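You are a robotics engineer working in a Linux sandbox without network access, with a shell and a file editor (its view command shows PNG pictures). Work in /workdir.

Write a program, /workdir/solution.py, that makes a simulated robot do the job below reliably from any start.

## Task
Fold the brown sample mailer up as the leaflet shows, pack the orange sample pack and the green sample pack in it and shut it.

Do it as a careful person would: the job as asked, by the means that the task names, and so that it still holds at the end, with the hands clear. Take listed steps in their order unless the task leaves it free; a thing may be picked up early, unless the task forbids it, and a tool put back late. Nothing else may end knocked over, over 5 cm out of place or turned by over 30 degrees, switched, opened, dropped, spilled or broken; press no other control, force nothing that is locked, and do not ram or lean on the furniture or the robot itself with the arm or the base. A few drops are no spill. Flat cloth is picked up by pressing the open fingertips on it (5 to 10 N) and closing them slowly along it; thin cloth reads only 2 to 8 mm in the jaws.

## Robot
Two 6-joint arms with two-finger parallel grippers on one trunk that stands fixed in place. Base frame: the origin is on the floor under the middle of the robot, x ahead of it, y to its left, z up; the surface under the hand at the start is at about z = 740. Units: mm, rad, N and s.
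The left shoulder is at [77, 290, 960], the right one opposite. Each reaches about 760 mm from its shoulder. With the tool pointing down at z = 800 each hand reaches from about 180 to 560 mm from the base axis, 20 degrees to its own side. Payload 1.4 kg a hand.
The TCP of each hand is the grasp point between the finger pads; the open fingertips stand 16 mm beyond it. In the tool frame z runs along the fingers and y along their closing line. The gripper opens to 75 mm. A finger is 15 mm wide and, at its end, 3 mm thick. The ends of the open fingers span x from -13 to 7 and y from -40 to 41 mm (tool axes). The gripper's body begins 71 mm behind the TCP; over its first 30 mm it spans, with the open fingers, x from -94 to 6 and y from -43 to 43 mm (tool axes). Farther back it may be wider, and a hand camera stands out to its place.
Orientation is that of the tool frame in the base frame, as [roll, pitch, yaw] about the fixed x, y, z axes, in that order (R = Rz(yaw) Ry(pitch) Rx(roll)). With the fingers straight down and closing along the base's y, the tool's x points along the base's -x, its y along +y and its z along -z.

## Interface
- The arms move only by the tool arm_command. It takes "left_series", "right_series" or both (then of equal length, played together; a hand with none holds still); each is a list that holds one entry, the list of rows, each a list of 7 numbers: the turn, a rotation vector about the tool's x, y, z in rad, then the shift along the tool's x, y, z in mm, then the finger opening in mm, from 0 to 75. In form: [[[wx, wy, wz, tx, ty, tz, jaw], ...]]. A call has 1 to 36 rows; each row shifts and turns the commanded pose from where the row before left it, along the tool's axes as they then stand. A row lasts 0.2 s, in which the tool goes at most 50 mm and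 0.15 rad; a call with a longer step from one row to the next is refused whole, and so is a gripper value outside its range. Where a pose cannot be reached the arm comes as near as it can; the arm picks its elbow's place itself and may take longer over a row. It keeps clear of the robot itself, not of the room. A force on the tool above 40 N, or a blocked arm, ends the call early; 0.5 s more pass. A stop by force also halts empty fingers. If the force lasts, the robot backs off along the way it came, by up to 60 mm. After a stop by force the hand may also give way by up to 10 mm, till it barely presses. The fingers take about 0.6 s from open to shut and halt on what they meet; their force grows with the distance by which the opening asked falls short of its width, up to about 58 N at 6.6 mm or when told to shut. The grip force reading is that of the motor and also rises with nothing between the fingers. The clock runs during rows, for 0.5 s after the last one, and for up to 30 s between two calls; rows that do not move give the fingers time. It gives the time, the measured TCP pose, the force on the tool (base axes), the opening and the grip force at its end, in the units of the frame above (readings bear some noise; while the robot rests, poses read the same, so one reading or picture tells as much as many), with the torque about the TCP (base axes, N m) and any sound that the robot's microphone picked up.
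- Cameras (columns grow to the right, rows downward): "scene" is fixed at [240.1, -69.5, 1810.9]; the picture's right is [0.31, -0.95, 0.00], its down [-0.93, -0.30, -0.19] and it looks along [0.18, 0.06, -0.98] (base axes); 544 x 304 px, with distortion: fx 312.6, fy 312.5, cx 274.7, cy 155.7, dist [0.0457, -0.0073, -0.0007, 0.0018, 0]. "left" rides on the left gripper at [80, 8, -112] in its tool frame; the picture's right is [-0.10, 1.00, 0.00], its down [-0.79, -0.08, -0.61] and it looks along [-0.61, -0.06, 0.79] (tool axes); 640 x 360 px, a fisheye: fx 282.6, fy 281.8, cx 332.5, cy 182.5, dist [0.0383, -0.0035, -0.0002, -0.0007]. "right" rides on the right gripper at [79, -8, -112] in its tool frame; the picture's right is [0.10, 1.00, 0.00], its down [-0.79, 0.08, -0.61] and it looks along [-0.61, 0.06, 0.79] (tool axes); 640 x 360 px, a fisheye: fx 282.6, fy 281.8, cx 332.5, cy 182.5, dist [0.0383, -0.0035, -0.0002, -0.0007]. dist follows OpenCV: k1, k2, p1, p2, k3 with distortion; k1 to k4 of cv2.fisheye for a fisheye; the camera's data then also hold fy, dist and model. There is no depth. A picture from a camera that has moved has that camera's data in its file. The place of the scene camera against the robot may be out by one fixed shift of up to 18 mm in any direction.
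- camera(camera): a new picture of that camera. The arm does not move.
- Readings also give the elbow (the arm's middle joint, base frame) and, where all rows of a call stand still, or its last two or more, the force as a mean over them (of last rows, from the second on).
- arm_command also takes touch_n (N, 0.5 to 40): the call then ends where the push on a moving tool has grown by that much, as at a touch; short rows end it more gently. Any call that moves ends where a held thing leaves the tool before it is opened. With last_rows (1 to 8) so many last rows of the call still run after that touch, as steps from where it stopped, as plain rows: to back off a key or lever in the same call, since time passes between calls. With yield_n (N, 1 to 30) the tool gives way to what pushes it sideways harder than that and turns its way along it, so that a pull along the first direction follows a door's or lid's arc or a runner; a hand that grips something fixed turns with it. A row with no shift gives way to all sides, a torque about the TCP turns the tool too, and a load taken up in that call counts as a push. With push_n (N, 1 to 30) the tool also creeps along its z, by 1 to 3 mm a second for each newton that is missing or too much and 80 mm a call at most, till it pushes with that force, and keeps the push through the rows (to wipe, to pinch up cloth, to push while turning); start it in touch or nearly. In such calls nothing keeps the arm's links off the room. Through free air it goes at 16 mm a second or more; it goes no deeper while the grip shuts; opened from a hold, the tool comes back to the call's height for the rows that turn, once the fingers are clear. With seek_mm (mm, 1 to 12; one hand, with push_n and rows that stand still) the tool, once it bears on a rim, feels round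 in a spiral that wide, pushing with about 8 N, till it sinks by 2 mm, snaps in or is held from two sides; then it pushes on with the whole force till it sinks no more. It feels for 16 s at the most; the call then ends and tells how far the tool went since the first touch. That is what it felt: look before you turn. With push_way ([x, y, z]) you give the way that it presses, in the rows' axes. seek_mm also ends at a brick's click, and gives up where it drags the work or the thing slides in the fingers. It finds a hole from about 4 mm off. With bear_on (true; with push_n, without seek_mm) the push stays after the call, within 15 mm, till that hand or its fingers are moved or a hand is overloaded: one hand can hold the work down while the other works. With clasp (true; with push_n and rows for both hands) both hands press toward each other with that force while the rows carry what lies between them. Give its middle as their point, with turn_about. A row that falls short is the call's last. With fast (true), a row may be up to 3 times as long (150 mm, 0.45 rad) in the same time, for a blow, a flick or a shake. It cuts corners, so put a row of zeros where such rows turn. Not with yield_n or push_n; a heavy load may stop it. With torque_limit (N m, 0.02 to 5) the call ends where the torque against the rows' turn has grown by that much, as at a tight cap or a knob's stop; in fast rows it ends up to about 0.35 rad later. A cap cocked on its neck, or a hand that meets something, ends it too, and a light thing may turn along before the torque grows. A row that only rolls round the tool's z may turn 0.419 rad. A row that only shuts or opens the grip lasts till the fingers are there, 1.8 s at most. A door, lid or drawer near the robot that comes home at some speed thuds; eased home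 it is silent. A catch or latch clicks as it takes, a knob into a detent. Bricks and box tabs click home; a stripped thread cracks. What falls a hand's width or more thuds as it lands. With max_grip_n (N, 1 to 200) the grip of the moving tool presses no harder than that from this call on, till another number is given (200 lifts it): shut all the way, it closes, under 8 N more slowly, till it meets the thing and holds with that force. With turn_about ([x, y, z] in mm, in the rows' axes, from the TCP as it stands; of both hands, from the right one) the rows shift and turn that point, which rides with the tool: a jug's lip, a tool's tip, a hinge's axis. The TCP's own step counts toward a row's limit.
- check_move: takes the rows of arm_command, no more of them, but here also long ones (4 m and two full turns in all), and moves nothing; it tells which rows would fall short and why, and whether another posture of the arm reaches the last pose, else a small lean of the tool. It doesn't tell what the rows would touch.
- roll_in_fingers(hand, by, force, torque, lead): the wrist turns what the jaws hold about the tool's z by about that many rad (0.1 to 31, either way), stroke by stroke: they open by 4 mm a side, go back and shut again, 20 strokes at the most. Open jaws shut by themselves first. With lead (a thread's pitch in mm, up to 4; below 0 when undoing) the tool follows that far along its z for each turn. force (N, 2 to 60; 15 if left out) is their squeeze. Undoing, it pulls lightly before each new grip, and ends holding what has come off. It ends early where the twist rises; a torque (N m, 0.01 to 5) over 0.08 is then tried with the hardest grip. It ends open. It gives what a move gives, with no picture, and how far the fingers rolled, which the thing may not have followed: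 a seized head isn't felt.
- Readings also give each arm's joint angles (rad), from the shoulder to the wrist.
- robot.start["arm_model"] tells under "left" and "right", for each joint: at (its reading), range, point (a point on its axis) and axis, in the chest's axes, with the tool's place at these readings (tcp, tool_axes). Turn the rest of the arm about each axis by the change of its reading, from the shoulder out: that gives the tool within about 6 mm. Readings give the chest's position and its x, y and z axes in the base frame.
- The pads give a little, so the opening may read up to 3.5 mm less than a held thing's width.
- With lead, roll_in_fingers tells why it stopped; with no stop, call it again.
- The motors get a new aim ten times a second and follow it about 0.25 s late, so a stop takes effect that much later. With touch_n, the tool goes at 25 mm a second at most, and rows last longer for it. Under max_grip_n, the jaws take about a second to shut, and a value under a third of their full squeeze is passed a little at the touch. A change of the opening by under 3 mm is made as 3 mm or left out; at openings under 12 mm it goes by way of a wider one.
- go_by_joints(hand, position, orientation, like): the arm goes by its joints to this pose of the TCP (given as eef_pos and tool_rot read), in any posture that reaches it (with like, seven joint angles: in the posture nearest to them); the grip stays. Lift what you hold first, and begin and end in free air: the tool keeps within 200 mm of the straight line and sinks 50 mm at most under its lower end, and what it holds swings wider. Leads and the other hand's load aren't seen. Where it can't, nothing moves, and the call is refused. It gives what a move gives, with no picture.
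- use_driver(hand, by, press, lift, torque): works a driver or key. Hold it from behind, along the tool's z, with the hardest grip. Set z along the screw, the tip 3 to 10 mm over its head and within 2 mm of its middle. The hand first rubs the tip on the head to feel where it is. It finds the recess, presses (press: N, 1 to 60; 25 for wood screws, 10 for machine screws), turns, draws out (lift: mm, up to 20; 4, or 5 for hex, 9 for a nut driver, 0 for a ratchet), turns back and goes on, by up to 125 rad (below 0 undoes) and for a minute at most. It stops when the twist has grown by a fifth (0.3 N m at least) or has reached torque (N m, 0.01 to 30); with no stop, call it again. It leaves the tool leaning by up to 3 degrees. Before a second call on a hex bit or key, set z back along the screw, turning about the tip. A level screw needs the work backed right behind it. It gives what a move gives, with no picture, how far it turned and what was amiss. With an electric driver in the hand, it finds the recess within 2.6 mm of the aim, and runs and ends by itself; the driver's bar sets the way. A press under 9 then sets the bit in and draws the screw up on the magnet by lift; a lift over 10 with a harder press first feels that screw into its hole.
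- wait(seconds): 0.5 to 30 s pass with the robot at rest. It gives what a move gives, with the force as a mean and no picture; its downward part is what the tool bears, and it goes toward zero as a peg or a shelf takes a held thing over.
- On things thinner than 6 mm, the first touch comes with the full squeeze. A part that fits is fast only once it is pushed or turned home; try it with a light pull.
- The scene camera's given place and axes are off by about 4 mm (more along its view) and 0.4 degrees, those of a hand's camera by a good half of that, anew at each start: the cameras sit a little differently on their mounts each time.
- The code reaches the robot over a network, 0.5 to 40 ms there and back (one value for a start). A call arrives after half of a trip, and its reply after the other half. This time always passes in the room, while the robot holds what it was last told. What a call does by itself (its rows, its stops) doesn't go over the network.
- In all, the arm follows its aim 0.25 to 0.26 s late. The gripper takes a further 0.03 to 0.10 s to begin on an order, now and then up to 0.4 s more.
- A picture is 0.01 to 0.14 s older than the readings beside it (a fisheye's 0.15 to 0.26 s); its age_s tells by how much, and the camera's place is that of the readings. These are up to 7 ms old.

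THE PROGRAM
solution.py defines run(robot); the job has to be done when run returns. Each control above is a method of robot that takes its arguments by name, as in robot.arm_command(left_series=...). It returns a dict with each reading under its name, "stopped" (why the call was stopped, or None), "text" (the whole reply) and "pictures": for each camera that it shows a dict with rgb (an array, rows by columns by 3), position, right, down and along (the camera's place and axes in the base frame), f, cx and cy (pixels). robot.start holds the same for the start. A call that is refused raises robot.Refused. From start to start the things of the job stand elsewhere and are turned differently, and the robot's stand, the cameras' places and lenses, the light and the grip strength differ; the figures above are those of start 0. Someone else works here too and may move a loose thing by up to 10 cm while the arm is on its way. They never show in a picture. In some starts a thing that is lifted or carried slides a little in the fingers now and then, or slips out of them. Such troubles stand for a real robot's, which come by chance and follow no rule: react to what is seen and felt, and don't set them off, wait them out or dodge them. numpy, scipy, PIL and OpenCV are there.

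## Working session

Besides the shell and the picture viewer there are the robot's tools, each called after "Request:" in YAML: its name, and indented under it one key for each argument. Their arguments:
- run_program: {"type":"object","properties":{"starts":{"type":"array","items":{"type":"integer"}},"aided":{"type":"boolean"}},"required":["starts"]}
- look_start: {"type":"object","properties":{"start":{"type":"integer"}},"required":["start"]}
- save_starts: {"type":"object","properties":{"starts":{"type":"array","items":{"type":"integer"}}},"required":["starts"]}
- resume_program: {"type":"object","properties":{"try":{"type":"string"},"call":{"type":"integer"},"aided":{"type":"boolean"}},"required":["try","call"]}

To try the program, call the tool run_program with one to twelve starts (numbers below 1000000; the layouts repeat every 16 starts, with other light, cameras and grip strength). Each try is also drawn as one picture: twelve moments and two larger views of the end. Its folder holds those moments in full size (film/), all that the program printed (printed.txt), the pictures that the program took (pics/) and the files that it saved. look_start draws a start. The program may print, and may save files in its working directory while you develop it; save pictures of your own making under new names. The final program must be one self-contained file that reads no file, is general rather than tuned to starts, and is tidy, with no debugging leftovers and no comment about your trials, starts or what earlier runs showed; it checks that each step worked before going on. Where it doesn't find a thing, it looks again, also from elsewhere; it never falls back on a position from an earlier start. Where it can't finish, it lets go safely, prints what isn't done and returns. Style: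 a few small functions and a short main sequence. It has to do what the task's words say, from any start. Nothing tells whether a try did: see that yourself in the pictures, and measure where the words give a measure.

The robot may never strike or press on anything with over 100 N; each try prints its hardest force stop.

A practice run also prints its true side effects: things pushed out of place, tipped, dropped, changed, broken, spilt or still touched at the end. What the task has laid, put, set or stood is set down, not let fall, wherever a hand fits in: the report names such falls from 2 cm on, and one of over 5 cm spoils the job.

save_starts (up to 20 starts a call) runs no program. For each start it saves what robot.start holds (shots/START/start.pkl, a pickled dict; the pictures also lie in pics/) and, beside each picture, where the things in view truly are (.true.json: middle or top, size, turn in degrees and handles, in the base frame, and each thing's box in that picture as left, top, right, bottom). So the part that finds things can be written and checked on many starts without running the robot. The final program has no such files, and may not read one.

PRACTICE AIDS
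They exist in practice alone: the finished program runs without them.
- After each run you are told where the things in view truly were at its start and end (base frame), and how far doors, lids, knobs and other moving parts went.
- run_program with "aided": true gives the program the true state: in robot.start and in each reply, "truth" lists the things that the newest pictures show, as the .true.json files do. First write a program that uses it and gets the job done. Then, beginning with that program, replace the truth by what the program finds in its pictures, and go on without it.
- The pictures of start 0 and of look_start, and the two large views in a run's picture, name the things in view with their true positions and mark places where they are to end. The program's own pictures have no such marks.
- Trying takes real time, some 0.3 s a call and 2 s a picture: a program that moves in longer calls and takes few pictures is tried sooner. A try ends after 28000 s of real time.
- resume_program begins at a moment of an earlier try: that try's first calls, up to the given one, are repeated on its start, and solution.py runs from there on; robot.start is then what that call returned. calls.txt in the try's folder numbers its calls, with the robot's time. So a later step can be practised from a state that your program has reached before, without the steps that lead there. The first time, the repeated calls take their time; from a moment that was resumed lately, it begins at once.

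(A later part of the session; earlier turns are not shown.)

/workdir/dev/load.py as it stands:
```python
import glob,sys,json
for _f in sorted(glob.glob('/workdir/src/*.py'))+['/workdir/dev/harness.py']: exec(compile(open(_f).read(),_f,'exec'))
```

```bash
cd /workdir && cat src/c_motion.py
```

```text
# ---------------------------------------------------------------- moving the hands

FRICTION = np.array([0.05, 0.27, 0.25, 0.52, 0.53, 0.5])
STIFFNESS = np.radians([240e3, 240e3, 240e3, 15e3, 15e3, 9e3])
FREE = np.zeros(6)


class Failed(Exception):
    pass


class Arm:
    """What one arm was last told, and how its true pose differs from the one that it reads."""

    def __init__(self, hand, state):
        self.hand, self.side = hand, SIDE[hand]
        self.flaws, self.mount = ERROR_MEAN.copy(), MOUNT[hand]
        self.jaw = float(np.clip(state[hand + "_finger_gap"], 0, 75))
        self.restart(state)

    def restart(self, state):
        self.told = self.read(state)
        self.q = joints_for(self.side, self.told)[0]
        self.lead, self.trim = np.zeros(6), np.zeros(3)
        self.aim, self.load = self.true(self.told), FREE

    def read(self, state):
        return (np.array(state[self.hand + "_eef_pos"], float),
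                Rotation.from_euler("xyz", state[self.hand + "_tool_rot"]).as_matrix())

    def error(self, pose):
        return error_modes(self.side, joints_for(self.side, pose)[0]) @ self.flaws

    def true(self, read):
        e = self.error(read)
        return read[0] + e[:3], turn(e[3:]) @ read[1]

    def reading_for(self, pose):
        read = pose
        for _ in range(2):
            e = self.error(read)
            read = pose[0] - e[:3], turn(-e[3:]) @ pose[1]
        return read

    def row(self, pose, jaw, load):
        """The next row toward a true pose; each joint is led by as much as friction and the load hold it back."""
        p, R = self.reading_for(pose)
        q = joints_for(self.side, (p + self.trim, R))[0]
        self.lead = np.clip(self.lead + (q - self.q) / 0.15, -1, 1)
        _, points, axes = chain(self.side, q)
        ahead = FRICTION * self.lead + np.c_[np.cross(axes, p - points), axes] @ load / STIFFNESS
        told = chain(self.side, np.clip(q + ahead, JOINT_MIN + 0.5, JOINT_MAX - 0.5))[0]
        shift, R = compose(inverse(self.told), told)
        w = turn_vector(R)
        shift, w = shift / max(1, norm(shift) / 49), w / max(1, norm(w) / 0.148)
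        self.told = compose(self.told, (shift, turn(w)))
        self.q, self.aim, self.jaw, self.load = q, pose, jaw, load
        return [float(x) for x in (*w, *shift, jaw)]


class Cell:
    """The two arms and the mailer's place. Hand poses are those of the fingertips' middle in the mailer frame."""

    def __init__(self, robot):
        self.robot, self.state = robot, robot.start
        self.arms = {hand: Arm(hand, robot.start) for hand in SIDE}
        self.place, self.angles, self.clicks = np.array([350.0, 0, 0]), {}, 0

    def frame(self, place=None):
        x, y, yaw = self.place if place is None else place
        return np.array([x, y, TABLE]), rz(yaw)

    def to_base(self, p, R):
        return compose(self.frame(), (np.asarray(p, float) - R @ TIP, R))

    def from_base(self, pose):
        p, R = compose(inverse(self.frame()), pose)
        return p + R @ TIP, R

    def aim(self, hand):
        return self.from_base(self.arms[hand].aim)

    def tip(self, hand):
        arm = self.arms[hand]
        return self.from_base(arm.true(arm.read(self.state)))

    def line(self, hand, stops, speed=100):
        """Rows' poses, openings and loads on straight lines through the stops."""
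        arm, path = self.arms[hand], []
        (p0, R0), jaw0, load0 = self.aim(hand), arm.jaw, arm.load
        for p, R, jaw, load in stops:
            w, load = turn_vector(R0.T @ R), (load.reshape(2, 3) @ self.frame()[1].T).ravel()
            n = int(max(norm(p - p0) / (0.2 * speed), norm(w) / min(0.11, 0.002 * speed), norm((load - load0)[:3]) / 8))
            for t in np.arange(1, n + 2) / (n + 1):
                path.append((self.to_base(p0 + (p - p0) * t, R0 @ turn(w * t)), jaw0 + (jaw - jaw0) * t,
                             load0 + (load - load0) * t))
            p0, R0, jaw0, load0 = p, R, jaw, load
        return path

    def swing(self, hand, pose, jaw):
        """Rows' poses that go by the joints to a TCP pose in the base frame."""
        arm = self.arms[hand]
        q0, q1 = (joints_for(arm.side, arm.reading_for(p))[0] for p in (arm.aim, pose))
        n = 1
        while True:
            poses = [chain(arm.side, q0 + (q1 - q0) * i / n)[0] for i in range(n + 1)]
            longest = max(max(norm(a[0] - b[0]) / 38, norm(turn_vector(a[1].T @ b[1])) / 0.115)
                          for a, b in zip(poses, poses[1:]))
            if longest <= 1:
                return [(arm.true(p), jaw, FREE) for p in poses[1:]]
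            n = int(n * longest) + 1

    def play(self, paths, rest=0, **options):
        for hand, path in paths.items():
            for pose, _, _ in path:
                q, room = joints_for(SIDE[hand], self.arms[hand].reading_for(pose))
                if room < 0 and not getattr(self.robot.__class__, 'dry', 0):  # DEV
                    print("LIMIT", hand, q.round(), room.round(1), self.from_base(pose)[0].round())  # DEV
                    raise Failed("the %s hand does not reach there" % hand)
        first, n = 0, max(map(len, paths.values())) + rest
        while first < n:
            series = {hand + "_series": [[self.arms[hand].row(*path[min(i, len(path) - 1)])
                                          for i in range(first, min(n, first + 36))]] for hand, path in paths.items()}
            self.state = self.robot.arm_command(**series, **options)
            self.clicks += str(self.state.get("heard")).count("click")
            stop = self.state["stopped"] or ("out of reach" if "out of reach" in self.state["text"] else "")
            for hand, arm in self.arms.items() if stop else ():
                paths.setdefault(hand, [(arm.aim, arm.jaw, arm.load)])
                arm.restart(self.state)
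            if "left the tool" in stop:
                first += int(re.search(r"row (\d+)|$", stop).group(1) or 36)
                n = max(n, first + 2)
            elif stop:
                raise Failed("a move was stopped: " + stop)
            else:
                first += 36

    def go(self, hand, *stops, speed=100, rest=0, **options):
        self.play({hand: self.line(hand, stops, speed)}, rest, **options)

    def travel(self, **stops):
        self.play({hand: self.swing(hand, self.to_base(p, R), jaw) for hand, (p, R, jaw, _) in stops.items()})

    def grip(self, hand, jaw, force=200):
        arm = self.arms[hand]
        self.play({hand: [(arm.aim, jaw, arm.load)]}, rest=2, max_grip_n=force)
        return self.state[hand + "_finger_gap"]

    def settle(self, hand, within=0.8, axes=(1, 1, 1)):
        """Trim the command till the fingertips rest where they are aimed."""
        arm = self.arms[hand]
        for _ in range(4):
            miss = (self.aim(hand)[0] - self.tip(hand)[0]) * axes
            if norm(miss) < within:
                break
            arm.trim = np.clip(arm.trim + 0.9 * self.frame()[1] @ miss, -8, 8)
            self.play({hand: [(arm.aim, arm.jaw, arm.load)]}, rest=1)

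    def picture(self, camera):
        return self.robot.camera(camera=camera)["pictures"][camera]


def tool(yaw, pitch=0, roll=0):
    """Fingers down with the camera on the -u side, then leaned (pitch > 0: the tips toward the camera's side;
    roll > 0: the tips to the left as the camera sees it) and turned about the vertical."""
    return rz(yaw) @ rx(roll) @ ry(pitch) @ DOWN


def at(point, R, gap=0, finger=0, push=(0, 0, 0), shut=False):
    """A stop that puts a fingertip (finger: 1 or -1 along the tool's y, 0 for both) over the point with its lowest
    corner at the point's height, and pushes there with the given force."""
    tip = R @ [0, finger * (gap / 2 + 1.4), 0]
    sag = 6.5 * abs(R[2, 0]) + (1.4 if finger else gap / 2 + 2.8) * abs(R[2, 1])
    return np.add(point, [0, 0, sag]) - tip, R, 0 if shut else gap, np.r_[push, np.cross(tip + R @ TIP, push)]


def park(cell, *hands):
    cell.play({h: cell.swing(h, (np.array([290.0, 420 * SIDE[h], 970]), DOWN), 75) for h in hands})


def calibrate(cell):
    """Look at the flat blank from several poses of each hand; fit the arms' flaws and the blank's place."""
    points, normals = edge_samples([OUTLINE] + SLOTS)
    centre = compose(cell.frame(), (np.array([40.0, 0, 0]), DOWN))[0]
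    views = []
    for hand, arm in cell.arms.items():
        shots = []
        for yaw, pitch, roll, distance in ((-90, -10, 0, 290), (-85, 15, 0, 260), (-40, 0, -20, 280), (0, 10, 0, 250),
                                           (50, 10, -20, 260), (70, 20, 0, 250)):
            R = tool(yaw * arm.side, pitch, roll * arm.side)
            p = centre - R @ [-0.42, 0, 0.9] * distance - R @ arm.mount[0]
            p[2] = max(p[2], TABLE + 80)
            for _ in range(40):
                if joints_for(arm.side, (p, R))[1] > 6:
                    cell.play({hand: cell.swing(hand, (p, R), 75)}, rest=2)
                    shots.append((cell.picture(hand), arm.read(cell.state)))
                    break
                p[:2] += 0.02 * ([200, 300 * arm.side] - p[:2])
        park(cell, hand)
        arm.mount = camera_mount(hand, [pic for pic, _ in shots])
        for pic, read in shots:
            guess = compose(inverse(cell.frame()), compose(arm.true(read), arm.mount))
            _, matches = fit_camera(pic, guess, points, normals)
            print(hand, len(matches[0]), end="; ")  # DEV
            if len(matches[0]) > 90:
                views.append((hand, pic, read, error_modes(arm.side, joints_for(arm.side, read)[0]), matches))
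                adjust(cell, views)


def adjust(cell, views):
    n = len(ERROR_MEAN)

    def flaws(x, hand):
        return ERROR_MEAN + ERROR_SPREAD * (x[3:3 + n] if hand == "left" else x[3 + n:])

    def residuals(x):
        out = [x[3:], x[:3] * cell.place_weight]
        for hand, pic, read, modes, (points, uv, normals) in views:
            e = modes @ flaws(x, hand)
            camera = compose((read[0] + e[:3], turn(e[3:]) @ read[1]), cell.arms[hand].mount)
            camera = compose(inverse(cell.frame(cell.place + x[:3])), camera)
            out.append(((project(pic, camera, points) - uv) * normals).sum(1) / 2.5)
        return np.concatenate(out)

    x = least_squares(residuals, np.zeros(3 + 2 * n)).x
    cell.place = cell.place + x[:3]
    for hand, arm in cell.arms.items():
        arm.flaws = flaws(x, hand)
```

```bash
cd /workdir && cat dev/exp.py
```

```text
def begin(c):
    park(c,'left','right')
    pic=c.picture('scene'); place,score=find_blank(pic,given_pose(pic))
    c.place=true_place(c.robot.truth); c.place_weight=np.array([3,3,1])
    calibrate(c); print()
def sn(a): return np.sin(np.radians(a))
def cs(a): return np.cos(np.radians(a))
def sync(c):
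    if c.robot.truth: c.place=true_place(c.robot.truth)
def hold(c,h,u,v,R,f=20,j=0,z=3,high=100):
    c.travel(**{h:at([u,v,high],R,j)})
    c.go(h,at([u,v,z+6],R,j),at([u,v,z+1],R,j),at([u,v,z],R,j,push=(0,0,-f))); show(c,'hold',[h])
def up(c,h,z=100):
    p,R=c.aim(h); j=c.arms[h].jaw
    c.go(h,(p+[0,0,1],R,j,FREE),(np.r_[p[:2],z],R,j,FREE))
def pinch(c,h,crease,az,L,yaw,pitch,top=44,grip=10,f=22):
    sync(c); d=np.array([cs(az),sn(az),0]); s=int(np.sign(tool(yaw)[:,1]@d)); j=min(75,L+11); o=np.array([*crease,0.]); Z=np.array([0,0,1.])
    T=lambda r:tool(yaw,pitch-max(r,0)*0.3,s*r); R=T(-3)
    park(c,OTHER[h]); c.travel(**{h:at(o+d*(L+8)+80*Z,R,j,s)}); c.go(h,at(o+d*(L+8)+4*Z,R,j,s),max_grip_n=200); c.settle(h,1.0)
    c.go(h,at(o+d*(L+7),R,j,s),at(o+d*(L+1.5),R,j,s,-2*Z),speed=15)
    c.go(h,at(o+d*(L-j-1.5)+3*Z,R,j,-s,-f*Z),speed=25)
    g=c.grip(h,0,grip); show(c,'shut',[h])
    c.go(h,*[at(o-d*(1.5+4*max(0,1-r/30))+3*Z,T(r),L+3-r/8,-s,-f*Z,True) for r in np.linspace(0,top,7)],speed=40); show(c,'rolled',[h],[h])
    c.go(h,at(o-d*1.5+3*Z,T(top),L,-s,-8*Z,True)); c.go(h,at(o-d*1.5+4*Z,T(top),75,-s),rest=2,max_grip_n=200)
    c.go(h,at(o+d*L/2+70*Z,R,75)); show(c,'up',[h])
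def back1(c):
    sync(c); h='right'; v=-15; T=lambda r:tool(90,-25,r); c.angles.update({'left inner':14,'right inner':14})
    c.go(h,at([-106,v,30],T(-12),75,1),at([-106,v,12],T(-12),75,1,(0,0,-3)),at([-106,v,3],T(-12),75,1,(0,0,-12)),speed=50); show(c,'seesaw',[h])
    c.travel(left=fork(25,75,185)); c.go('left',fork(4.5,75,170),fork(4.5,75),speed=80)
    c.go('left',fork(22),speed=60); show(c,'deep',['left'],['left'])
    c.go(h,at([-30,v,3],T(0),75,-1,(0,0,-18)),at([-30,v,3],T(14),75,-1,(0,0,-22)),speed=40)
    c.go(h,at([-30,v,3],T(14),20,-1,(0,0,-22)),at([-30,v,3],T(-2),20,-1,(0,0,-22)),speed=20); show(c,'held',[h],['left'])
    h='left'
    c.go(h,*[fork(a) for a in range(25,81,5)],speed=90); c.go(h,lidgrip(80,87,14),speed=40); show(c,'top',[h],[h])
    c.grip(h,0,45); show(c,'grip',[h],[h])
def back2(c,top=164,a=80):
    h='left'; c.angles.update(back=156,lid=-81)
    c.go(h,*[lidgrip(B,np.interp(B,[80,120],[87,a]),0,np.interp(B,[90,140,150],[0,8,14])) for B in range(85,151,5)],speed=50,rest=2); show(c,'over',[h],[h])
    for B in range(152,182,2):
        c.go(h,lidgrip(min(B,top),a,0,14+max(0,B-top)),speed=30); dz=c.tip(h)[0][2]+4-lidgrip(top,a)[0][2]; print('%.0f'%dz,end=' ')
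        if dz<2: break
    c.go(h,lidgrip(top,a,0,10)); dwell(c,7); show(c,'dwelt',[h],[h]); c.angles.update(back=94,lid=-30)
    c.go(h,*[lidgrip(B,a) for B in range(154,93,-5)],speed=60); c.grip(h,40)
    c.go(h,fork(72,50,B=94,lag=0),fork(50,60,B=94,lag=0),fork(50,60,190,B=94,lag=0)); show(c,'out',[h],[h]); c.angles.update({'back':92,'lid':-42,'left back ear':-45,'right back ear':-45})
OTHER={'left':'right','right':'left'}
def inner_pinches(c):
    for h,s in SIDE.items(): pinch(c,h,(-10,168*s),90*s,59.8,0,-8,34,11,24)
def ears(c,h): ear(c,h,-1); ear(c,h,1)
def front0(c): pinch(c,'right',(-61.5,35),180,62.5,90,-14,45,12,25)
def front1(c,top=160):
    h='right'; v=-25; R=tool(90,-35,-12)
    up(c,h,50); sync(c)
    c.travel(right=at([-135,v,50],R),left=at([20,220,130],tool(-45,-35)))
    hold(c,'left',20,45,tool(-90,-35),25,high=80); sync(c)
    def P(a,f=5,off=0):
        w=np.clip((a-60)/40,0,1); r=62-14*w
        return at([-61.5-r*cs(a)-(4+off)*sn(a),v,max(1,1.5+r*sn(a)-14*(1-w)-(2+off)*cs(a)*w)],R,push=np.array([(1-w+w*sn(a))*min(f,5),0,f*w*cs(a)]))
    c.go(h,at([-131,v,10],R)); c.go(h,at([-131,v,2],R),*[P(a) for a in np.arange(10,141,5)],speed=50); show(c,'over',[h],[h])
    press_wall(c,h,P,top,-1)
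    c.go(h,*[P(a,0,8) for a in np.arange(145,75,-10)],speed=80); c.angles.update({'front':94,'left front ear':-38,'right front ear':-38})
    up(c,h); show(c,'out',[h],[h])
def know(c):
    for k in ('scene','left','right'):
        c.picture(k); A=angles(c)
        for n in PANELS:
            w=n.split(); key={'front':'F','back':'B','tuck':'T'}.get(n,n) if len(w)==1 else w[0][0].upper()+{'front':'Fe','back':'Be','wing':'w','outer':'o','rim':'t','inner':'i'}[w[1]]
            if key in A: c.angles[n]=A[key]
    sync(c)
def roll(c,h):
    s=SIDE[h]; o=OTHER[h]; sync(c)
    c.go(h,*roll_path(s,[(81,111,101,28),(69,107,107,27),(60,99,112,25),(52,89,114,23),(47,78,113,22),(46,64,112,20),(48,49,110,16),(55,35,104,12),(66,25,102,6),(78,21,102,2),(87,20,100,0)]),speed=50,rest=1); show(c,260,[h],[o])
def roll_path(s,pts,u=20):
    return [at([u,s*v,z],tool(0,-47,-r*s),(w-v)/cs(r),-s) for v,z,w,r in pts]
def anchor(c,h):
    s=SIDE[h]; o=OTHER[h]; up(c,o,110); c.travel(**{o:at([0,-230*s,140],tool(20*s,-10)),h:at([0,200*s,140],tool(-20*s,-10))}); sync(c)
    hold(c,h,0,25*s,tool(-85*s,-30),22,high=100); sync(c)
def flap(s,a,r,u=-3,pitch=-22): return at([u,s*(101+r*cs(a)),r*sn(a)],tool(0,pitch,-s*np.interp(a,[0,30,90],[47,50,30])))
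def sweep(c,h):
    s=SIDE[h]; sync(c); c.travel(**{h:flap(s,30,165)}); c.go(h,flap(s,6,150)); c.go(h,flap(s,1.6,140),speed=50); c.settle(h,1); c.go(h,flap(s,1.8,121),speed=40); show(c,'under',[h],[h]); c.angles[h+' inner']=0
    c.go(h,*[flap(s,a,np.interp(a,[5,30,90],[119,112,108]),np.interp(a,[40,90],[-3,17]),np.interp(a,[40,90],[-22,-47])) for a in (*range(5,85,10),87)],speed=80); show(c,'up',[h],[h])
def dwell(c,t=8): c.state=c.robot.wait(seconds=t)
def fork(a,jaw=26,v=70,r=140,B=None,lag=8):
    R=tool(0,-9-(v-70)/7+np.interp(a,[60,140],[0,8]),-np.interp(a,[50,110,140],[81,68,66]))@rz(max(a-lag,3)); B=a if B is None else B
    p=np.array([61.5+63*cs(B)+(r-63)*cs(a),v,63*sn(B)+(r-63)*sn(a)])
    return p-R@[6.5,jaw/2,0],R,jaw,FREE
def press_wall(c,h,P,top,end):
    for f in np.arange(6,26,1.):
        c.go(h,P(top,f),speed=30)
        u,_,z=c.tip(h)[0]; z+=0.43*c.state[h+'_wrist_force'][2]; u0,_,z0=c.aim(h)[0]
        miss=np.degrees(((z-z0)*-cs(top)+end*(u-u0)*sn(top))/48); print('%.0f'%miss,end=' ')
        if miss<1: break
    show(c,'pressed',[h],[h]); c.go(h,P(top,min(f,7))); dwell(c,7); show(c,'dwelt',[h],[h])
def clear(c,h):
    p,R=c.aim(h); j=c.arms[h].jaw; z=max(p[2],85)
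    c.go(h,(p+[0,0,1],R,j,FREE),(np.array([min(p[0],0),p[1],z]),R,j,FREE),(np.array([-35,170*SIDE[h],z+30]),R,j,FREE),speed=150)
def lidgrip(B,a,jaw=0,f=0,v=68,d=77,lean=28):
    p=np.array([61.5+63*cs(B)+d*cs(a),v,1.5+63*sn(B)+d*sn(a)]); R=ry(-a)@tool(0,lean,-90)
    return p,R,jaw,np.r_[0,0,-f,np.cross(R@TIP-[d*cs(a),0,0],[0,0,-f])]
def be(s,end,e,r=42,off=0,dv=0,z=None):
    R=ry(end*np.interp(e,[-40,-5,35,100,150],[3,17,17,-15,-24] if end>0 else [0,16,16,0,0]))@tool((np.interp(e,[20,100],[93,82]) if end>0 else 76)*s,np.interp(e,[-40,0,90],[40,36,32]))
    return np.array([end*(61.5-r*sn(e)+(off+4)*cs(e)),s*(94.8+dv+r*cs(e)+(off+1.5)*sn(e)),z or np.interp(e,[-40,0,70,160],[34,24,30,16])])-R@[6.5,0,0],R,0,FREE
def ear(c,h,end,top=162):
    s=SIDE[h]; sync(c); P=lambda *a,**k:be(s,end,*a,**k); name=h+(' back ear' if end>0 else ' front ear')
    p,R,_,_=P(-55,62,dv=45); c.travel(**{h:at([p[0]*0.7,230*s,130],tool(20*s,5))}); c.travel(**{h:(p+[0,0,30],R,0,FREE)})
    c.go(h,P(-65,62,dv=20),P(-65,62,dv=-12),P(-45,56,dv=-18),P(-20,56,dv=-16)); c.angles[name]=178
    c.go(h,*[P(e) for e in np.linspace(0,top,15)],speed=60,rest=3); show(c,'ear',[h],[h]); dwell(c,6)
    c.go(h,*[P(e,off=3,z=14) for e in (130,110,90,70)],P(60,dv=60,z=45)); show(c,'out',[],[h]); c.angles[name]=90
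def square(c,h):
    s=SIDE[h]; R=tool(86*s,50); sync(c); P=lambda z,j,f=0: at([2,72*s,z],R,j,0,(0,0,-f))
    c.go(h,at([0,150*s,85],R,72),P(80,72)); c.go(h,P(66,72),P(58,72,5),speed=30); c.go(h,P(55,56,8),P(52,38,9),speed=8,rest=1); show(c,'square',[h],[h])
    c.go(h,P(80,38),at([0,170*s,110],R,0)); show(c,'squared',[h],[h]); c.angles.update(front=90,back=90)
def letgo(c,h):
    s=SIDE[h]; R=tool(0,-47); c.go(h,at([22,94*s,12],R,30),speed=20,rest=3); show(c,'open',[h],[OTHER[h]]); dwell(c,3); show(c,'later',[h],[OTHER[h]])
def ease(c,h,end,to=87.8):
    s=SIDE[h]; R=tool(76*s,20); sync(c); P=lambda u,z=52: (np.array([end*u,54*s,z]),R,0,FREE)
    c.go(h,P(10,100),P(40,90),P(44)); c.go(h,P(48),speed=20); c.settle(h,0.7); c.go(h,P(60+62.5*cs(to)-6.5),speed=15,rest=1); show(c,'eased',[h],[h])
    c.go(h,P(45),P(20,100),at([0,170*s,120],tool(60*s,20)))
def latch(c,h):
    s=SIDE[h]; o=OTHER[h]; P=lambda *a:astride(s,*a); c.clicks=0
    c.go(h,P(16,0,13),P(14,3,19),speed=20,rest=1,max_grip_n=200)
    z,f=13,5
    while f<22:
        c.go(h,P(z,f,19),speed=20,rest=2); print(round(c.state[h+'_wrist_force'][2]),end=' ')
        if c.state[h+'_wrist_force'][2]>23 and f>10: break
        z,f=z-0.7,f+3
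    show(c,'pressed',[h],[o])
    for j in (14,10,14,10,14,10,14):
        c.go(h,P(z,f,j),speed=20,rest=3); show(c,'j%d'%j,[h],[o])
        if c.clicks: break
    c.go(h,P(9,3,14)); c.go(h,P(9,3,0),rest=2,max_grip_n=25); show(c,'holds',[h],[o]); c.angles.update({h+' outer':90,h+' rim':90,h+' inner':90})
def astride(s,z,f,j): return np.array([24,(101-max(j,10)/2)*s,z]),tool(0,-47),j,np.array([0,0,-f,0,0,0.])
def away(c,h):
    s=SIDE[h]; up(c,h,110); c.travel(**{h:at([0,230*s,140],tool(-20*s,-10))})
```

```bash
cd /workdir && cat dev/harness.py dev/build.py dev/dry.py dev/e.py dev/p.sh dev/crop.py dev/end.py; cat src/b_vision.py
```

```text
# ================= DEV HARNESS
import pickle, base64, traceback
np.set_printoptions(precision=1, suppress=True, linewidth=200)
REF={'left outer wall':(0,98.2),'right outer wall':(0,-98.2),'back wall':(61.5,0),'front wall':(-61.5,0)}
SHORT={'left outer wall':'Lo','left wall top':'Lt','left inner wall':'Li','right outer wall':'Ro','right wall top':'Rt','right inner wall':'Ri','front wall':'F','back wall':'B','left front ear':'LFe','right front ear':'RFe','left back ear':'LBe','right back ear':'RBe','lid':'lid','left lid wing':'Lw','right lid wing':'Rw','tuck flap':'T'}
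class Spy:
    def __init__(s, robot, n=0):
        s.r=robot; s.start=robot.start; s.n=n; s.Refused=robot.Refused; s.truth=robot.start.get('truth'); s.pics=[]; s.cell=None; s.log=[]
    def __getattr__(s, name):
        def f(**kw):
            r=getattr(s.r,name)(**kw); s.n+=1
            if r.get('truth'): s.truth=r['truth']
            for k in r:
                if not k.startswith(('left_','right_','chest','left joints','right joints')) and k not in('time','text','truth','pictures','stops so far') and not k.startswith('stopped in') and r[k] and 'left the tool' not in str(r[k]): print('  [call %d %s: %s]'%(s.n,k,str(r[k])[:62]))
            for l in r.get('text','').split('\n'):
                if 0: print('  [call %d %s]'%(s.n,l[:150]))
            if name=='arm_command': s.log.append(dict(n=s.n,state={k:v for k,v in r.items() if k not in('pictures','text')},told={h:a.told for h,a in s.cell.arms.items()},hands=[k[:-7] for k in kw if 'series' in k]))
            if name=='camera':
                c=s.cell; h=kw['camera']
                s.pics.append(dict(n=s.n,cam=h,pic=r['pictures'][h],truth=r.get('truth'),cell=dump(c)))
            return r
        return f
def dump(c):
    d={k:v for k,v in c.__dict__.items() if k not in('robot','arms','state')}
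    return pickle.dumps((d,{h:a.__dict__ for h,a in c.arms.items()},{k:v for k,v in c.state.items() if k not in('pictures','text','truth')}))
def true_place(truth):
    a=[];b=[]
    for t in truth or []:
        if t['name'][20:] in REF: a.append(REF[t['name'][20:]]); b.append(t['pivot'][:2])
        if t['name']=='brown sample mailer': m=t
    if not truth: return None
    if len(a)<3: return np.array([*m['centre'][:2],m['yaw']+90])
    a=np.array(a)@[1,1j];b=np.array(b)@[1,1j]; w=np.angle(((b-b.mean())*np.conj(a-a.mean())).sum()); c=b.mean()-np.exp(1j*w)*a.mean()
    return np.array([c.real,c.imag,np.degrees(w)])
def angles(c):
    return {SHORT[t['name'][20:]]:t['now'] for t in c.robot.truth or [] if t['name'][20:] in SHORT}
def show(c, label='', hands=(), cams=()):
    for k in cams: c.picture(k)
    A=angles(c); m=[t for t in c.robot.truth or [] if t['name']=='brown sample mailer']
    s='%d %s:'%(c.robot.n,label)
    for h in hands:
        s+=' %s%s e%s f%s g%.0f/%.0f'%(h[0].upper(),c.tip(h)[0],c.tip(h)[0]-c.aim(h)[0],np.round(c.state[h+'_wrist_force']).astype(int),c.state[h+'_finger_gap'],c.state[h+'_grasp_force'])
    if m: s+=' |box %s z%d t%d|'%((true_place(c.robot.truth)-c.place),m[0]['centre'][2]-741,m[0]['tilt'])
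    print(' '.join(s.split()),' '.join('%s=%d'%(k,A[k]) for k in SHORT.values() if k in A and abs(A[k])>0.9))
def run_stages(robot, stages, saved=None):
    spy=Spy(robot); c=Cell(spy); spy.cell=c; ck={}
    if saved:
        n,blob=pickle.loads(base64.b64decode(saved)); d,arms,st=pickle.loads(blob)
        c.__dict__.update(d); spy.n=n; c.state=st
        for h in arms: c.arms[h].__dict__.update(arms[h])
    try:
        for name in stages:
            print('==',name,'call',spy.n,'t',c.state['time'])
            eval(name if '(' in name else name+'(c)')
            c.state=spy.wait(seconds=0.5)
            ck[name]=(spy.n,dump(c)); show(c,'after '+name)
    except Exception:
        print('\n'.join(l[:160] for l in traceback.format_exc().split('\n') if not l.startswith('    '))[-500:])
    pickle.dump(ck,open('ck.pkl','wb')); pickle.dump(spy.pics,open('pics.pkl','wb')); pickle.dump(spy.log,open('log.pkl','wb'))
# usage: build.py [-r rundir stage] stage1 stage2 ...
import sys,glob,pickle,base64,os
a=sys.argv[1:]; saved=None
if a[0]=='-r':
    ck=pickle.load(open(glob.glob(f'runs/{a[1]}*')[0]+'/ck.pkl','rb')); print('resume',os.path.basename(glob.glob(f'runs/{a[1]}*')[0]),'call',ck[a[2]][0])
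    saved=base64.b64encode(pickle.dumps(ck[a[2]])).decode(); a=a[3:]
s=''.join(open(f).read() for f in sorted(glob.glob('src/*.py'))+['dev/harness.py','dev/exp.py'])
s+=f'\ndef run(robot):\n    run_stages(robot,{a!r},{saved!r})\n'
compile(s,'solution.py','exec'); open('solution.py','w').write(s)
if saved and not os.environ.get('NODRY'):
    G={'__name__':'x'}; exec(open('dev/dry.py').read(),G); G['dry'](a,saved=saved)
# ideal robot; prints limits and clearances.  usage: dry.py x y yaw stage...
exec(open('/workdir/dev/load.py').read()); exec(open('/workdir/dev/model.py').read()); exec(open('/workdir/dev/exp.py').read())
import collections
GRID={}
for _n,(_,_,_,_o) in PANELS.items():
    _o=np.array(_o,np.float32); _g=[(u,v,1.5) for u in np.arange(-130,305,9.) for v in np.arange(-230,231,9.) if cv2.pointPolygonTest(_o,(u,v),False)>0]
    GRID[_n]=np.r_[np.array(_g).reshape(-1,3),edge_samples([_o.astype(float)],5)[0]]
class Fake:
    Refused=Exception; truth=None; n=0; dry=True; cell=None
    def __init__(s):
        s.pose={h:(np.array([290.0,420*SIDE[h],970]),DOWN) for h in SIDE}; s.jaw={h:75 for h in SIDE}; s.t=0; s.start=s.state(); s.worst={}
    def state(s):
        d={'stopped':None,'time':s.t,'text':'','pictures':{k:None for k in('left','right','scene')}}
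        for h in SIDE:
            d[h+'_eef_pos']=s.pose[h][0]; d[h+'_tool_rot']=Rotation.from_matrix(s.pose[h][1]).as_euler('xyz'); d[h+'_finger_gap']=s.jaw[h]; d[h+'_wrist_force']=[0,0,0]
        return d
    def arm_command(s,**kw):
        hs=[h for h in SIDE if h+'_series' in kw]; s.n+=1; s.t+=0.5; c=s.cell
        P={n:compose(c.frame(),p) for n,p in fold(getattr(c,'angles',{})).items() if n}; X={n:GRID[n]@P[n][1].T+P[n][0] for n in P}; X={n:x for n,x in X.items() if x[:,2].max()>TABLE+8}
        for i in range(len(kw[hs[0]+'_series'][0])):
            s.t+=0.2; w={}
            for h in hs:
                r=kw[h+'_series'][0][i]; s.pose[h]=compose(s.pose[h],(np.array(r[3:6]),turn(r[:3]))); s.jaw[h]=r[6]
                w['body']=min(w.get('body',999),body_gap(SIDE[h],s.pose[h],r[6])); w['room'+h[0]]=joints_for(SIDE[h],s.pose[h])[1]
                true=c.arms[h].aims.pop(0); w['table']=min(w.get('table',999),table_gap(SIDE[h],true,r[6])+6)
                a,b,rad=arm_caps(SIDE[h],true,r[6]); w['tips']=min(w.get('tips',999),a[:4,2].min()-TABLE+9)
                for n,x in X.items():
                    D=segd(a[:,None],b[:,None],x[None],x[None])-rad[:,None]; k=D.min(1).argmin()
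                    w[h[0]+('fin' if k<6 else 'cam' if k in(11,12) else 'body')+':'+n]=D.min()+9
            w['arm']=arm_gap(s.pose['left'],s.jaw['left'],s.pose['right'],s.jaw['right'])
            for k in w: s.worst[k]=min(s.worst.get(k,999),w[k])
        return s.state()
    def wait(s,seconds): s.t+=seconds; return s.state()
    def camera(s,camera): return s.state()
_row=Arm.row
def row(s,pose,jaw,load): s.__dict__.setdefault('aims',[]).append(pose); return _row(s,pose,jaw,load)
Arm.row=row
Cell.settle=lambda *a,**k:None
def show(c,label='',hands=(),cams=()):
    bad={k:int(v)-9*(':' in k)-6*(k=='table') for k,v in c.robot.worst.items() if v<(12 if k[:4]!='room' else 5)}
    if bad: print(label,str(bad).replace("'",''))
    c.robot.worst={}
def angles(c): return collections.defaultdict(float)
def dry(stages,place=None,saved=None):
    c=Cell(Fake()); c.robot.cell=c
    if saved:
        n,blob=pickle.loads(base64.b64decode(saved)); d,arms,st=pickle.loads(blob); c.__dict__.update(d)
        for h in arms: c.arms[h].__dict__.update(arms[h]); c.robot.pose[h]=c.arms[h].told; c.robot.jaw[h]=c.arms[h].jaw
        c.state=c.robot.state()
    else: c.place=np.array(place,float)
    for name in stages: eval(name if '(' in name else name+'(c)'); show(c,'end '+name)
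    print('time',round(c.robot.t))
if __name__=='__main__': dry(sys.argv[4:],sys.argv[1:4])
# e.py place hand 'angles' expr...
__name__='x'; exec(open('/workdir/dev/Q.py').read()); exec(open('/workdir/dev/exp.py').read())
pl=eval(sys.argv[1]); s=SIDE[sys.argv[2]]; A=eval(sys.argv[3])
for e in sys.argv[4:]: print(e,C(eval(e),A,s,pl))
#!/bin/bash
# p.sh run [from [to]] : printed lines without the noise
grep -v '^==' /workdir/runs/$1*/printed.txt | grep -v ' after ' | sed -n "${2:-1},${3:-999}p" | cut -c1-${4:-230}
import sys,cv2,numpy as np
# usage: crop.py cols scale x0 y0 x1 y1 files...  (crop in the upright picture) -> v/a.png
cols,sc=int(sys.argv[1]),float(sys.argv[2]); x0,y0,x1,y1=map(int,sys.argv[3:7]); ims=[]
for f in sys.argv[7:]:
    im=cv2.imread(f)
    if 'left' in f or 'right' in f: im=im[::-1,::-1].copy()
    im=cv2.resize(im[y0:y1,x0:x1],None,fx=sc,fy=sc,interpolation=cv2.INTER_CUBIC if sc>=1 else cv2.INTER_AREA)
    cv2.putText(im,f.split('/')[-1][:-4],(3,14),0,0.5,(0,0,255),1); ims.append(im)
while len(ims)%cols: ims.append(np.zeros_like(ims[0]))
cv2.imwrite('v/a.png',np.vstack([np.hstack(ims[i:i+cols]) for i in range(0,len(ims),cols)]))
import sys,glob,cv2,pickle,numpy as np
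d=sorted(glob.glob(f'runs/{sys.argv[1]}*'))[0]; im=cv2.imread(d+'/film.png'); cv2.imwrite('v/a.png',im[620:])
L=pickle.load(open(d+'/log.pkl','rb'))
for l in L[-2:]: print(l['n'],{k:v for k,v in l['state'].items() if k.endswith(('pos','force','gap','stopped'))})

# ---------------------------------------------------------------- the flat blank
# Mailer frame: origin on the table under the middle of the floor panel, u toward the lid, v to the left.

HALF_OUTLINE = [(-113.5, 3), (-117, 8), (-124, 10), (-124, 94), (-122.2, 94.5), (-119.6, 127.3), (-106.3, 151.3),
                (-68, 151.3), (-65, 148), (-63, 148), (-63, 161), (-59.1, 161.1), (-56, 227.8), (-46, 227.8),
                (-45, 231), (-21, 231), (-20, 227.8), (20, 227.8), (21, 231), (45, 231), (46, 227.8), (56, 227.8),
                (59.1, 161.1), (63, 161), (63, 148), (65, 148), (68, 151.3), (106.3, 151.3), (119.9, 127.3),
                (122.4, 94.5), (127.5, 93), (129, 98), (138, 112.5), (157.5, 129.2), (178.3, 140.4),
                (218.2, 140.4), (237.4, 87.3), (244, 86), (244.1, 82.8), (284, 81.8), (295, 74.6), (300.4, 62.5)]
OUTLINE = np.r_[HALF_OUTLINE, np.array(HALF_OUTLINE)[::-1] * [1, -1]]
SLOT = np.array([(-12.3, -2.2), (12.3, -2.2), (12.3, 2.2), (-12.3, 2.2)])
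SLOTS = [SLOT + (u, v) for u in (-32.3, 32.3) for v in (-90.9, 90.9)]
MOUNT = {"left": (np.array([80.3, 7.8, -112]), turn(np.radians([-28.43, -31.39, 91.8]))),
         "right": (np.array([79.2, -8.5, -112]), turn(np.radians([-30.57, -27.74, 81.1])))}


def edge_samples(polygons, step=4.0):
    """Points along the polygons' sides, and the directions there that lead off the card."""
    points, normals = [], []
    for polygon in polygons:
        for a, b in zip(polygon, np.roll(polygon, -1, 0)):
            n = int(norm(b - a) // step)
            for i in range(n):
                points.append([*(a + (b - a) * (i + 0.5) / n), CARD])
                normals.append(np.array([a[1] - b[1], b[0] - a[0], 0]) / norm(b - a))
    return np.array(points), np.array(normals)


def camera_mount(hand, pics):
    """The camera's pose in the tool frame, from where it sees the two open fingertips."""
    grey = np.max([p["rgb"].mean(2) for p in pics], 0).astype(np.float32)
    tips = []
    for y in (-39.6, 39.6):
        u, v = project(pics[0], MOUNT[hand], [6.5, y, 15.3]).astype(int)
        window = cv2.resize(grey[v - 22:v + 23, u - 22:u + 23], None, fx=5, fy=5, interpolation=cv2.INTER_CUBIC)
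        dark = (window < (np.median(window) + window.min()) / 2).astype(np.uint8)
        _, labels, stats, _ = cv2.connectedComponentsWithStats(dark)
        rows, cols = np.nonzero(labels == 1 + stats[1:, 4].argmax())
        near = (rows > rows.min() + 5) & (rows < rows.min() + 25)
        tips.append([u - 22.4 + cols[near].mean() / 5, v - 22.4 + rows.min() / 5])
    d = rays(pics[0], MOUNT[hand], tips)
    depth = np.linalg.lstsq(np.c_[-d[0], d[1]], [0, 79.2, 0], rcond=None)[0]
    return [6.5, 0, 15.3] - depth @ d / 2, MOUNT[hand][1]


def brownness(rgb):
    c = rgb.astype(np.float32)
    return (c[..., 0] - c[..., 2]) / (c.sum(-1) + 60)


def find_blank(pic, pose):
    """Rough place (x, y, yaw) of the flat blank in one picture, and how well its shape matches there."""
    res = 5.0
    xs, ys = np.arange(-150, 950, res), np.arange(-700, 700, res)
    view = top_view(pic, pose, xs, ys, TABLE + CARD)
    brown, seen = brownness(view), view.max(2) > 70
    brown = (np.clip((brown - np.percentile(brown[seen], 40)) / 0.05, 0, 1) * 2 - 1) * seen
    best = (-1, None)
    for yaw in range(-180, 180, 3):
        shape = cv2.fillPoly(np.zeros((141, 141), np.uint8),
                             [np.round((OUTLINE @ rz(yaw)[:2, :2].T)[:, ::-1] / res + 70).astype(np.int32)], 1)
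        rim = cv2.dilate(shape, np.ones((9, 9))) - shape
        score = cv2.matchTemplate(brown.astype(np.float32), np.float32(shape / shape.sum() - rim / rim.sum()),
                                  cv2.TM_CCORR) / 2
        i, j = np.unravel_index(score.argmax(), score.shape)
        if score[i, j] > best[0]:
            best = score[i, j], np.array([xs[i + 70], ys[j + 70], yaw])
    return best[1], best[0]


def match_edges(pic, pose, points, normals, reach):
    """For each model point the strongest brown-to-grey step within reach pixels along its normal."""
    c = cv2.GaussianBlur(pic["rgb"].astype(np.float32), (0, 0), 0.7)
    dark = cv2.morphologyEx(np.uint8(c[..., 0] < 110), cv2.MORPH_OPEN, np.ones((7, 7)))
    warmth = np.where(cv2.dilate(dark, np.ones((9, 9))), np.nan, c[..., 0] - c[..., 2])
    uv = project(pic, pose, points)
    n = (project(pic, pose, points + np.cross(normals, [0, 0, 1])) - uv)[:, ::-1] * [-1, 1]
    n *= (np.sign(((project(pic, pose, points + normals) - uv) * n).sum(1)) / norm(n, axis=1))[:, None]
    s = np.arange(-reach - 2, reach + 2.01, 0.5)
    X = uv[:, None] + n[:, None] * s[:, None]
    w = map_coordinates(warmth, [X[..., 1], X[..., 0]], order=1, cval=np.nan)
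    step = np.nan_to_num(w[:, :-6] + w[:, 1:-5] + w[:, 2:-4] - w[:, 4:-2] - w[:, 5:-1] - w[:, 6:]) / 3
    i, k = np.arange(len(uv)), step[:, 1:-1].argmax(1) + 1
    a, b, c = step[i, k - 1], step[i, k], step[i, k + 1]
    offset = s[3 + k] + 0.25 * np.clip((c - a) / np.maximum(2 * b - a - c, 1e-6), -1, 1)
    return uv + n * offset[:, None], n, (b > 12) & (b >= np.maximum(a, c)) & (np.minimum(a, c) > 0)


def fit_camera(pic, pose, points, normals, reaches=(40, 25, 15, 8, 4, 2)):
    """Camera pose in the mailer frame that lays the model's edges on the picture's; also the matches."""
    for reach in reaches:
        uv, n, ok = match_edges(pic, pose, points, normals, reach)

        def moved(x):
            return pose[0] + x[:3], turn(x[3:] / 300) @ pose[1]

        fit = least_squares(lambda x: np.r_[((project(pic, moved(x), points[ok]) - uv[ok]) * n[ok]).sum(1), x * 0.02],
                            np.zeros(6), loss="cauchy", f_scale=reach / 6)
        pose = moved(fit.x)
    ok[ok] = abs(fit.fun[:-6]) < 1
    return pose, (points[ok], uv[ok], n[ok])
```

```bash
cd /workdir && ls runs | tail -5; ls runs/079_start15 runs/079_start15/*/ | head -60; python3 dev/end.py 079
```

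```text
075_start15
076_start15
077_start15
078_start15
079_start15
runs/079_start15:
calls.txt
ck.pkl
film
film.png
log.pkl
pics
pics.pkl
printed.txt
solution.py

runs/079_start15/film/:
00_365s.png
01_365s.png
02_389s.png
03_389s.png
04_389s.png
05_409s.png
06_409s.png
07_431s.png
08_431s.png
09_431s.png
10_434s.png
11_434s.png

runs/079_start15/pics/:
300_right.json
300_right.png
303_right.json
303_right.png
306_left.json
306_left.png
312_left.json
312_left.png
314_left.json
314_left.png
317_left.json
317_left.png
320_left.json
320_left.png
323_left.json
323_left.png
266 {'stopped': None, 'left_eef_pos': [422.9, 112.5, 775.2], 'left_wrist_force': [-2.9, 2.3, 14.3], 'left_finger_gap': 9.0, 'left_grasp_force': 25.0, 'right_eef_pos': [410.6, -64.0, 766.1], 'right_wrist_force': [-6.9, -4.5, 25.5], 'right_finger_gap': 14.1, 'right_grasp_force': 1.4}
267 {'stopped': None, 'left_eef_pos': [422.9, 112.5, 775.1], 'left_wrist_force': [-4.8, 3.3, 17.2], 'left_mean force': [-5.42, 3.46, 17.62], 'left_finger_gap': 9.0, 'left_grasp_force': 25.2, 'right_eef_pos': [411.0, -66.6, 766.5], 'right_wrist_force': [-3.2, -2.3, 22.2], 'right_mean force': [-3.06, -2.08, 21.78], 'right_finger_gap': 9.0, 'right_grasp_force': 32.5}
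```

View /workdir/v/a.png

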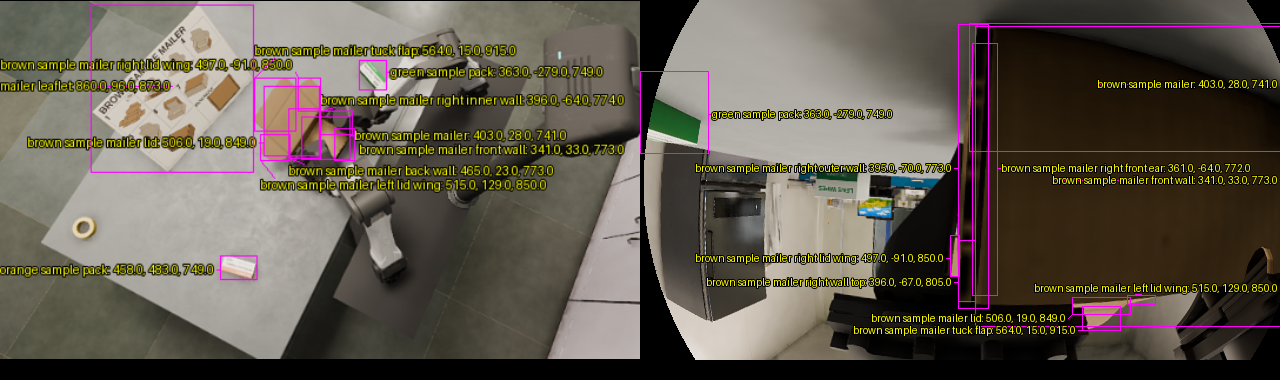

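```bash
cd /workdir && python3 -c "
import pickle
P=pickle.load(open('runs/079_start15/pics.pkl','rb'))
for t in P[-1]['truth']: print(t)
"; ls v | head -50; cat dev/Q.py dev/model.py
```

```text
{'name': 'brown sample mailer', 'centre': [403.0, 28.0, 741.0], 'size': [196.0, 123.0, 3.0], 'yaw': -95.0, 'tilt': 0, 'foot_top_z': [740.0, 743.0]}
{'name': 'orange sample pack', 'centre': [458.0, 483.0, 749.0], 'size': [100.0, 45.0, 19.0], 'yaw': 11.0, 'tilt': 0, 'foot_top_z': [740.0, 759.0]}
{'name': 'brown sample mailer inside', 'top': [407.0, 27.0, 743.0], 'size': [152.0, 96.0], 'yaw': -95.0}
{'name': 'green sample pack', 'centre': [363.0, -279.0, 749.0], 'size': [100.0, 45.0, 19.0], 'yaw': 155.0, 'tilt': 0, 'foot_top_z': [740.0, 759.0]}
{'name': 'brown sample mailer right outer wall', 'centre': [395.0, -70.0, 773.0], 'moves': 'turns', 'axis': [-1.0, 0.08, 0.0], 'pivot': [395.0, -70.0, 741.0], 'now': 90.0, 'shut_open': [90.0, 0.0]}
{'name': 'brown sample mailer right inner wall', 'centre': [396.0, -64.0, 774.0], 'handles': [[396.0, -64.0, 750.0]], 'moves': 'turns', 'axis': [-1.0, 0.08, 0.0], 'pivot': [396.0, -63.0, 805.0], 'now': 91.2, 'shut_open': [90.0, 0.0]}
{'name': 'brown sample mailer left outer wall', 'centre': [411.0, 126.0, 773.0], 'moves': 'turns', 'axis': [1.0, -0.08, 0.0], 'pivot': [411.0, 126.0, 741.0], 'now': 90.3, 'shut_open': [90.0, 0.0]}
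{'name': 'brown sample mailer left inner wall', 'centre': [411.0, 119.0, 773.0], 'handles': [[411.0, 119.0, 750.0]], 'moves': 'turns', 'axis': [1.0, -0.08, 0.0], 'pivot': [411.0, 119.0, 805.0], 'now': 90.8, 'shut_open': [90.0, 0.0]}
{'name': 'brown sample mailer left back ear', 'centre': [445.0, 120.0, 772.0], 'handles': [[423.0, 121.0, 769.0]], 'moves': 'turns', 'axis': [0.02, 0.0, 1.0], 'pivot': [473.0, 117.0, 774.0], 'now': 89.9, 'shut_open': [90.0, 0.0]}
{'name': 'brown sample mailer right back ear', 'centre': [430.0, -70.0, 772.0], 'handles': [[408.0, -68.0, 769.0]], 'moves': 'turns', 'axis': [-0.02, 0.0, -1.0], 'pivot': [458.0, -72.0, 774.0], 'now': 89.6, 'shut_open': [90.0, 0.0]}
{'name': 'brown sample mailer right wall top', 'centre': [396.0, -67.0, 805.0], 'moves': 'turns', 'axis': [-1.0, 0.08, 0.0], 'pivot': [395.0, -70.0, 805.0], 'now': 89.3, 'shut_open': [90.0, 0.0]}
{'name': 'brown sample mailer left wall top', 'centre': [411.0, 122.0, 805.0], 'moves': 'turns', 'axis': [1.0, -0.08, 0.0], 'pivot': [411.0, 125.0, 805.0], 'now': 89.6, 'shut_open': [90.0, 0.0]}
{'name': 'brown sample mailer right front ear', 'centre': [361.0, -64.0, 772.0], 'handles': [[383.0, -66.0, 769.0]], 'moves': 'turns', 'axis': [-0.02, 0.0, 1.0], 'pivot': [334.0, -62.0, 774.0], 'now': 89.6, 'shut_open': [90.0, 0.0]}
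{'name': 'brown sample mailer left front ear', 'centre': [376.0, 125.0, 772.0], 'handles': [[398.0, 123.0, 769.0]], 'moves': 'turns', 'axis': [0.02, 0.0, -1.0], 'pivot': [349.0, 127.0, 774.0], 'now': 89.9, 'shut_open': [90.0, 0.0]}
{'name': 'brown sample mailer back wall', 'centre': [465.0, 23.0, 773.0], 'moves': 'turns', 'axis': [-0.08, -1.0, 0.0], 'pivot': [464.0, 23.0, 741.0], 'now': 88.7, 'shut_open': [90.0, 0.0]}
{'name': 'brown sample mailer left lid wing', 'centre': [515.0, 129.0, 850.0], 'handles': [[525.0, 151.0, 860.0]], 'moves': 'turns', 'axis': [0.66, -0.05, 0.75], 'pivot': [512.0, 106.0, 848.0], 'now': 1.3, 'shut_open': [90.0, 0.0]}
a.png
b.png
exec(open('/workdir/dev/load.py').read()); exec(open('/workdir/dev/model.py').read())
sn=lambda a:np.sin(np.radians(a)); cs=lambda a:np.cos(np.radians(a))
def Q(st,s=1,pl=(380,0,0)):
    p,R,j,_=st; P=compose((np.array([pl[0],pl[1],740.]),rz(pl[2])),(p-R@TIP,R)); q,r=joints_for(s,P); return '%s r%d b%d t%d'%(q.round().astype(int),r,body_gap(s,P,j),table_gap(s,P,j))
if __name__=='__main__':
  for nm in ('tool(90,45)','ry(-15)@tool(90,45)','ry(-25)@tool(80,45)','ry(-15)@tool(70,45)'):
    print(nm); R=eval(nm)
    for a,r in((8,200),(45,200),(90,200),(125,200),(125,100)): print('  ',a,Q(at([61.5+r*cs(a),55,r*sn(a)],R)))
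GRID={}
for _n,(_,_,_,_o) in PANELS.items():
    _o=np.array(_o,np.float32); _g=[(u,v,1.5) for u in np.arange(-130,305,5.) for v in np.arange(-230,231,5.) if cv2.pointPolygonTest(_o,(u,v),False)>0]
    GRID[_n]=np.r_[np.array(_g).reshape(-1,3),edge_samples([_o.astype(float)],3)[0]-[0,0,1.5]]
def C(st,ang,s=1,pl=(380,0,0),lim=6):
    p,R,j,_=st; F=(np.array([pl[0],pl[1],740.]),rz(pl[2])); a,b,rad=arm_caps(s,compose(F,(p-R@TIP,R)),j); out={}
    for n,q in fold(ang).items():
        if not n: continue
        q=compose(F,q); x=GRID[n]@q[1].T+q[0]; D=segd(a[:,None],b[:,None],x[None],x[None])-rad[:,None]; k=D.min(1).argmin()
        if D.min()<lim: out[('fin' if k<6 else 'cam' if k in(11,12) else 'body')+':'+n]=int(round(D.min()))
    return Q(st,s,pl)+' '+str(out).replace("'",'')
# ---- offline collision model
CAPS=[(0,1,[0,1,14],[-2,12,-58],4),(0,1,[-5,1,14],[-62,12,-56],4),(0,1,[0,14,-60],[-70,14,-62],10),
   (0,0,[-82,-32,-80],[-82,32,-80],12),(0,0,[-6,-32,-80],[-6,32,-80],12),(0,0,[-82,32,-80],[-6,32,-80],12),(0,0,[-82,-32,-80],[-6,-32,-80],12),
   (0,0,[-44,0,-100],[-44,0,-166],31),(0,0,[84,-8,-118],[84,8,-118],14),(0,0,[-20,0,-125],[80,0,-120],5),
   (1,0,[5.7,-7,6.6],[7,1,-9],43.5),(1,0,[45,0,-6],[72,0,72.5],33),(1,0,[0,0,0],[77,0,0],33),(2,0,[31,0,60],[240,0,67],40)]
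ISHAND=np.array([c[0]==0 for c in CAPS for _ in range(1+c[1])])
def arm_caps(side,pose,jaw):
    q=joints_for(side,pose)[0]; _,pts,_=chain(side,q)
    r3 = rz(-side * q[0]) @ ry(q[1]) @ ry(q[2] - 90); F=[pose,(pts[3],r3@ry(q[3])),(pts[2],r3)]
    a=[];b=[];r=[]
    for f,fin,p,q_,rad in CAPS:
        for s in ((1,-1) if fin else (1,)):
            off=np.array([0,s*jaw/2*fin,0]); a.append(F[f][0]+F[f][1]@(np.multiply(p,[1,s,1])+off)); b.append(F[f][0]+F[f][1]@(np.multiply(q_,[1,s,1])+off)); r.append(rad)
    return np.array(a),np.array(b),np.array(r)
def segd(p,q,r,s):
    d1=q-p;d2=s-r;w=p-r; a=(d1*d1).sum(-1)+1e-9;e=(d2*d2).sum(-1)+1e-9;f=(d2*w).sum(-1);c=(d1*w).sum(-1);b=(d1*d2).sum(-1)
    u=np.clip((b*f-c*e)/(a*e-b*b+1e-6),0,1); t=np.clip((b*u+f)/e,0,1); u=np.clip((b*t-c)/a,0,1)
    return norm(w+d1*u[...,None]-d2*t[...,None],axis=-1)
def arm_gap(pl,jl,pr,jr):
    a,b,r=arm_caps(1,pl,jl); c,d,_=arm_caps(-1,pr,jr)
    D=segd(a[:,None],b[:,None],c[None],d[None])-r[:,None]-r-8*(ISHAND[:,None]^ISHAND[None])
    return D.min()
def body_gap(side,pose,jaw):
    a,b,r=arm_caps(side,pose,jaw); X=np.r_[a,b]; dx=X[:,0]-163; dz=np.maximum(X[:,2]-861,810-X[:,2])
    return (np.hypot(np.maximum(dx,0),np.maximum(dz,0))+np.minimum(np.maximum(dx,dz),0)-np.r_[r,r]).min()-6
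def table_gap(side,pose,jaw):
    a,b,r=arm_caps(side,pose,jaw); return (np.minimum(a[:,2],b[:,2])-r)[4:].min()-TABLE
```

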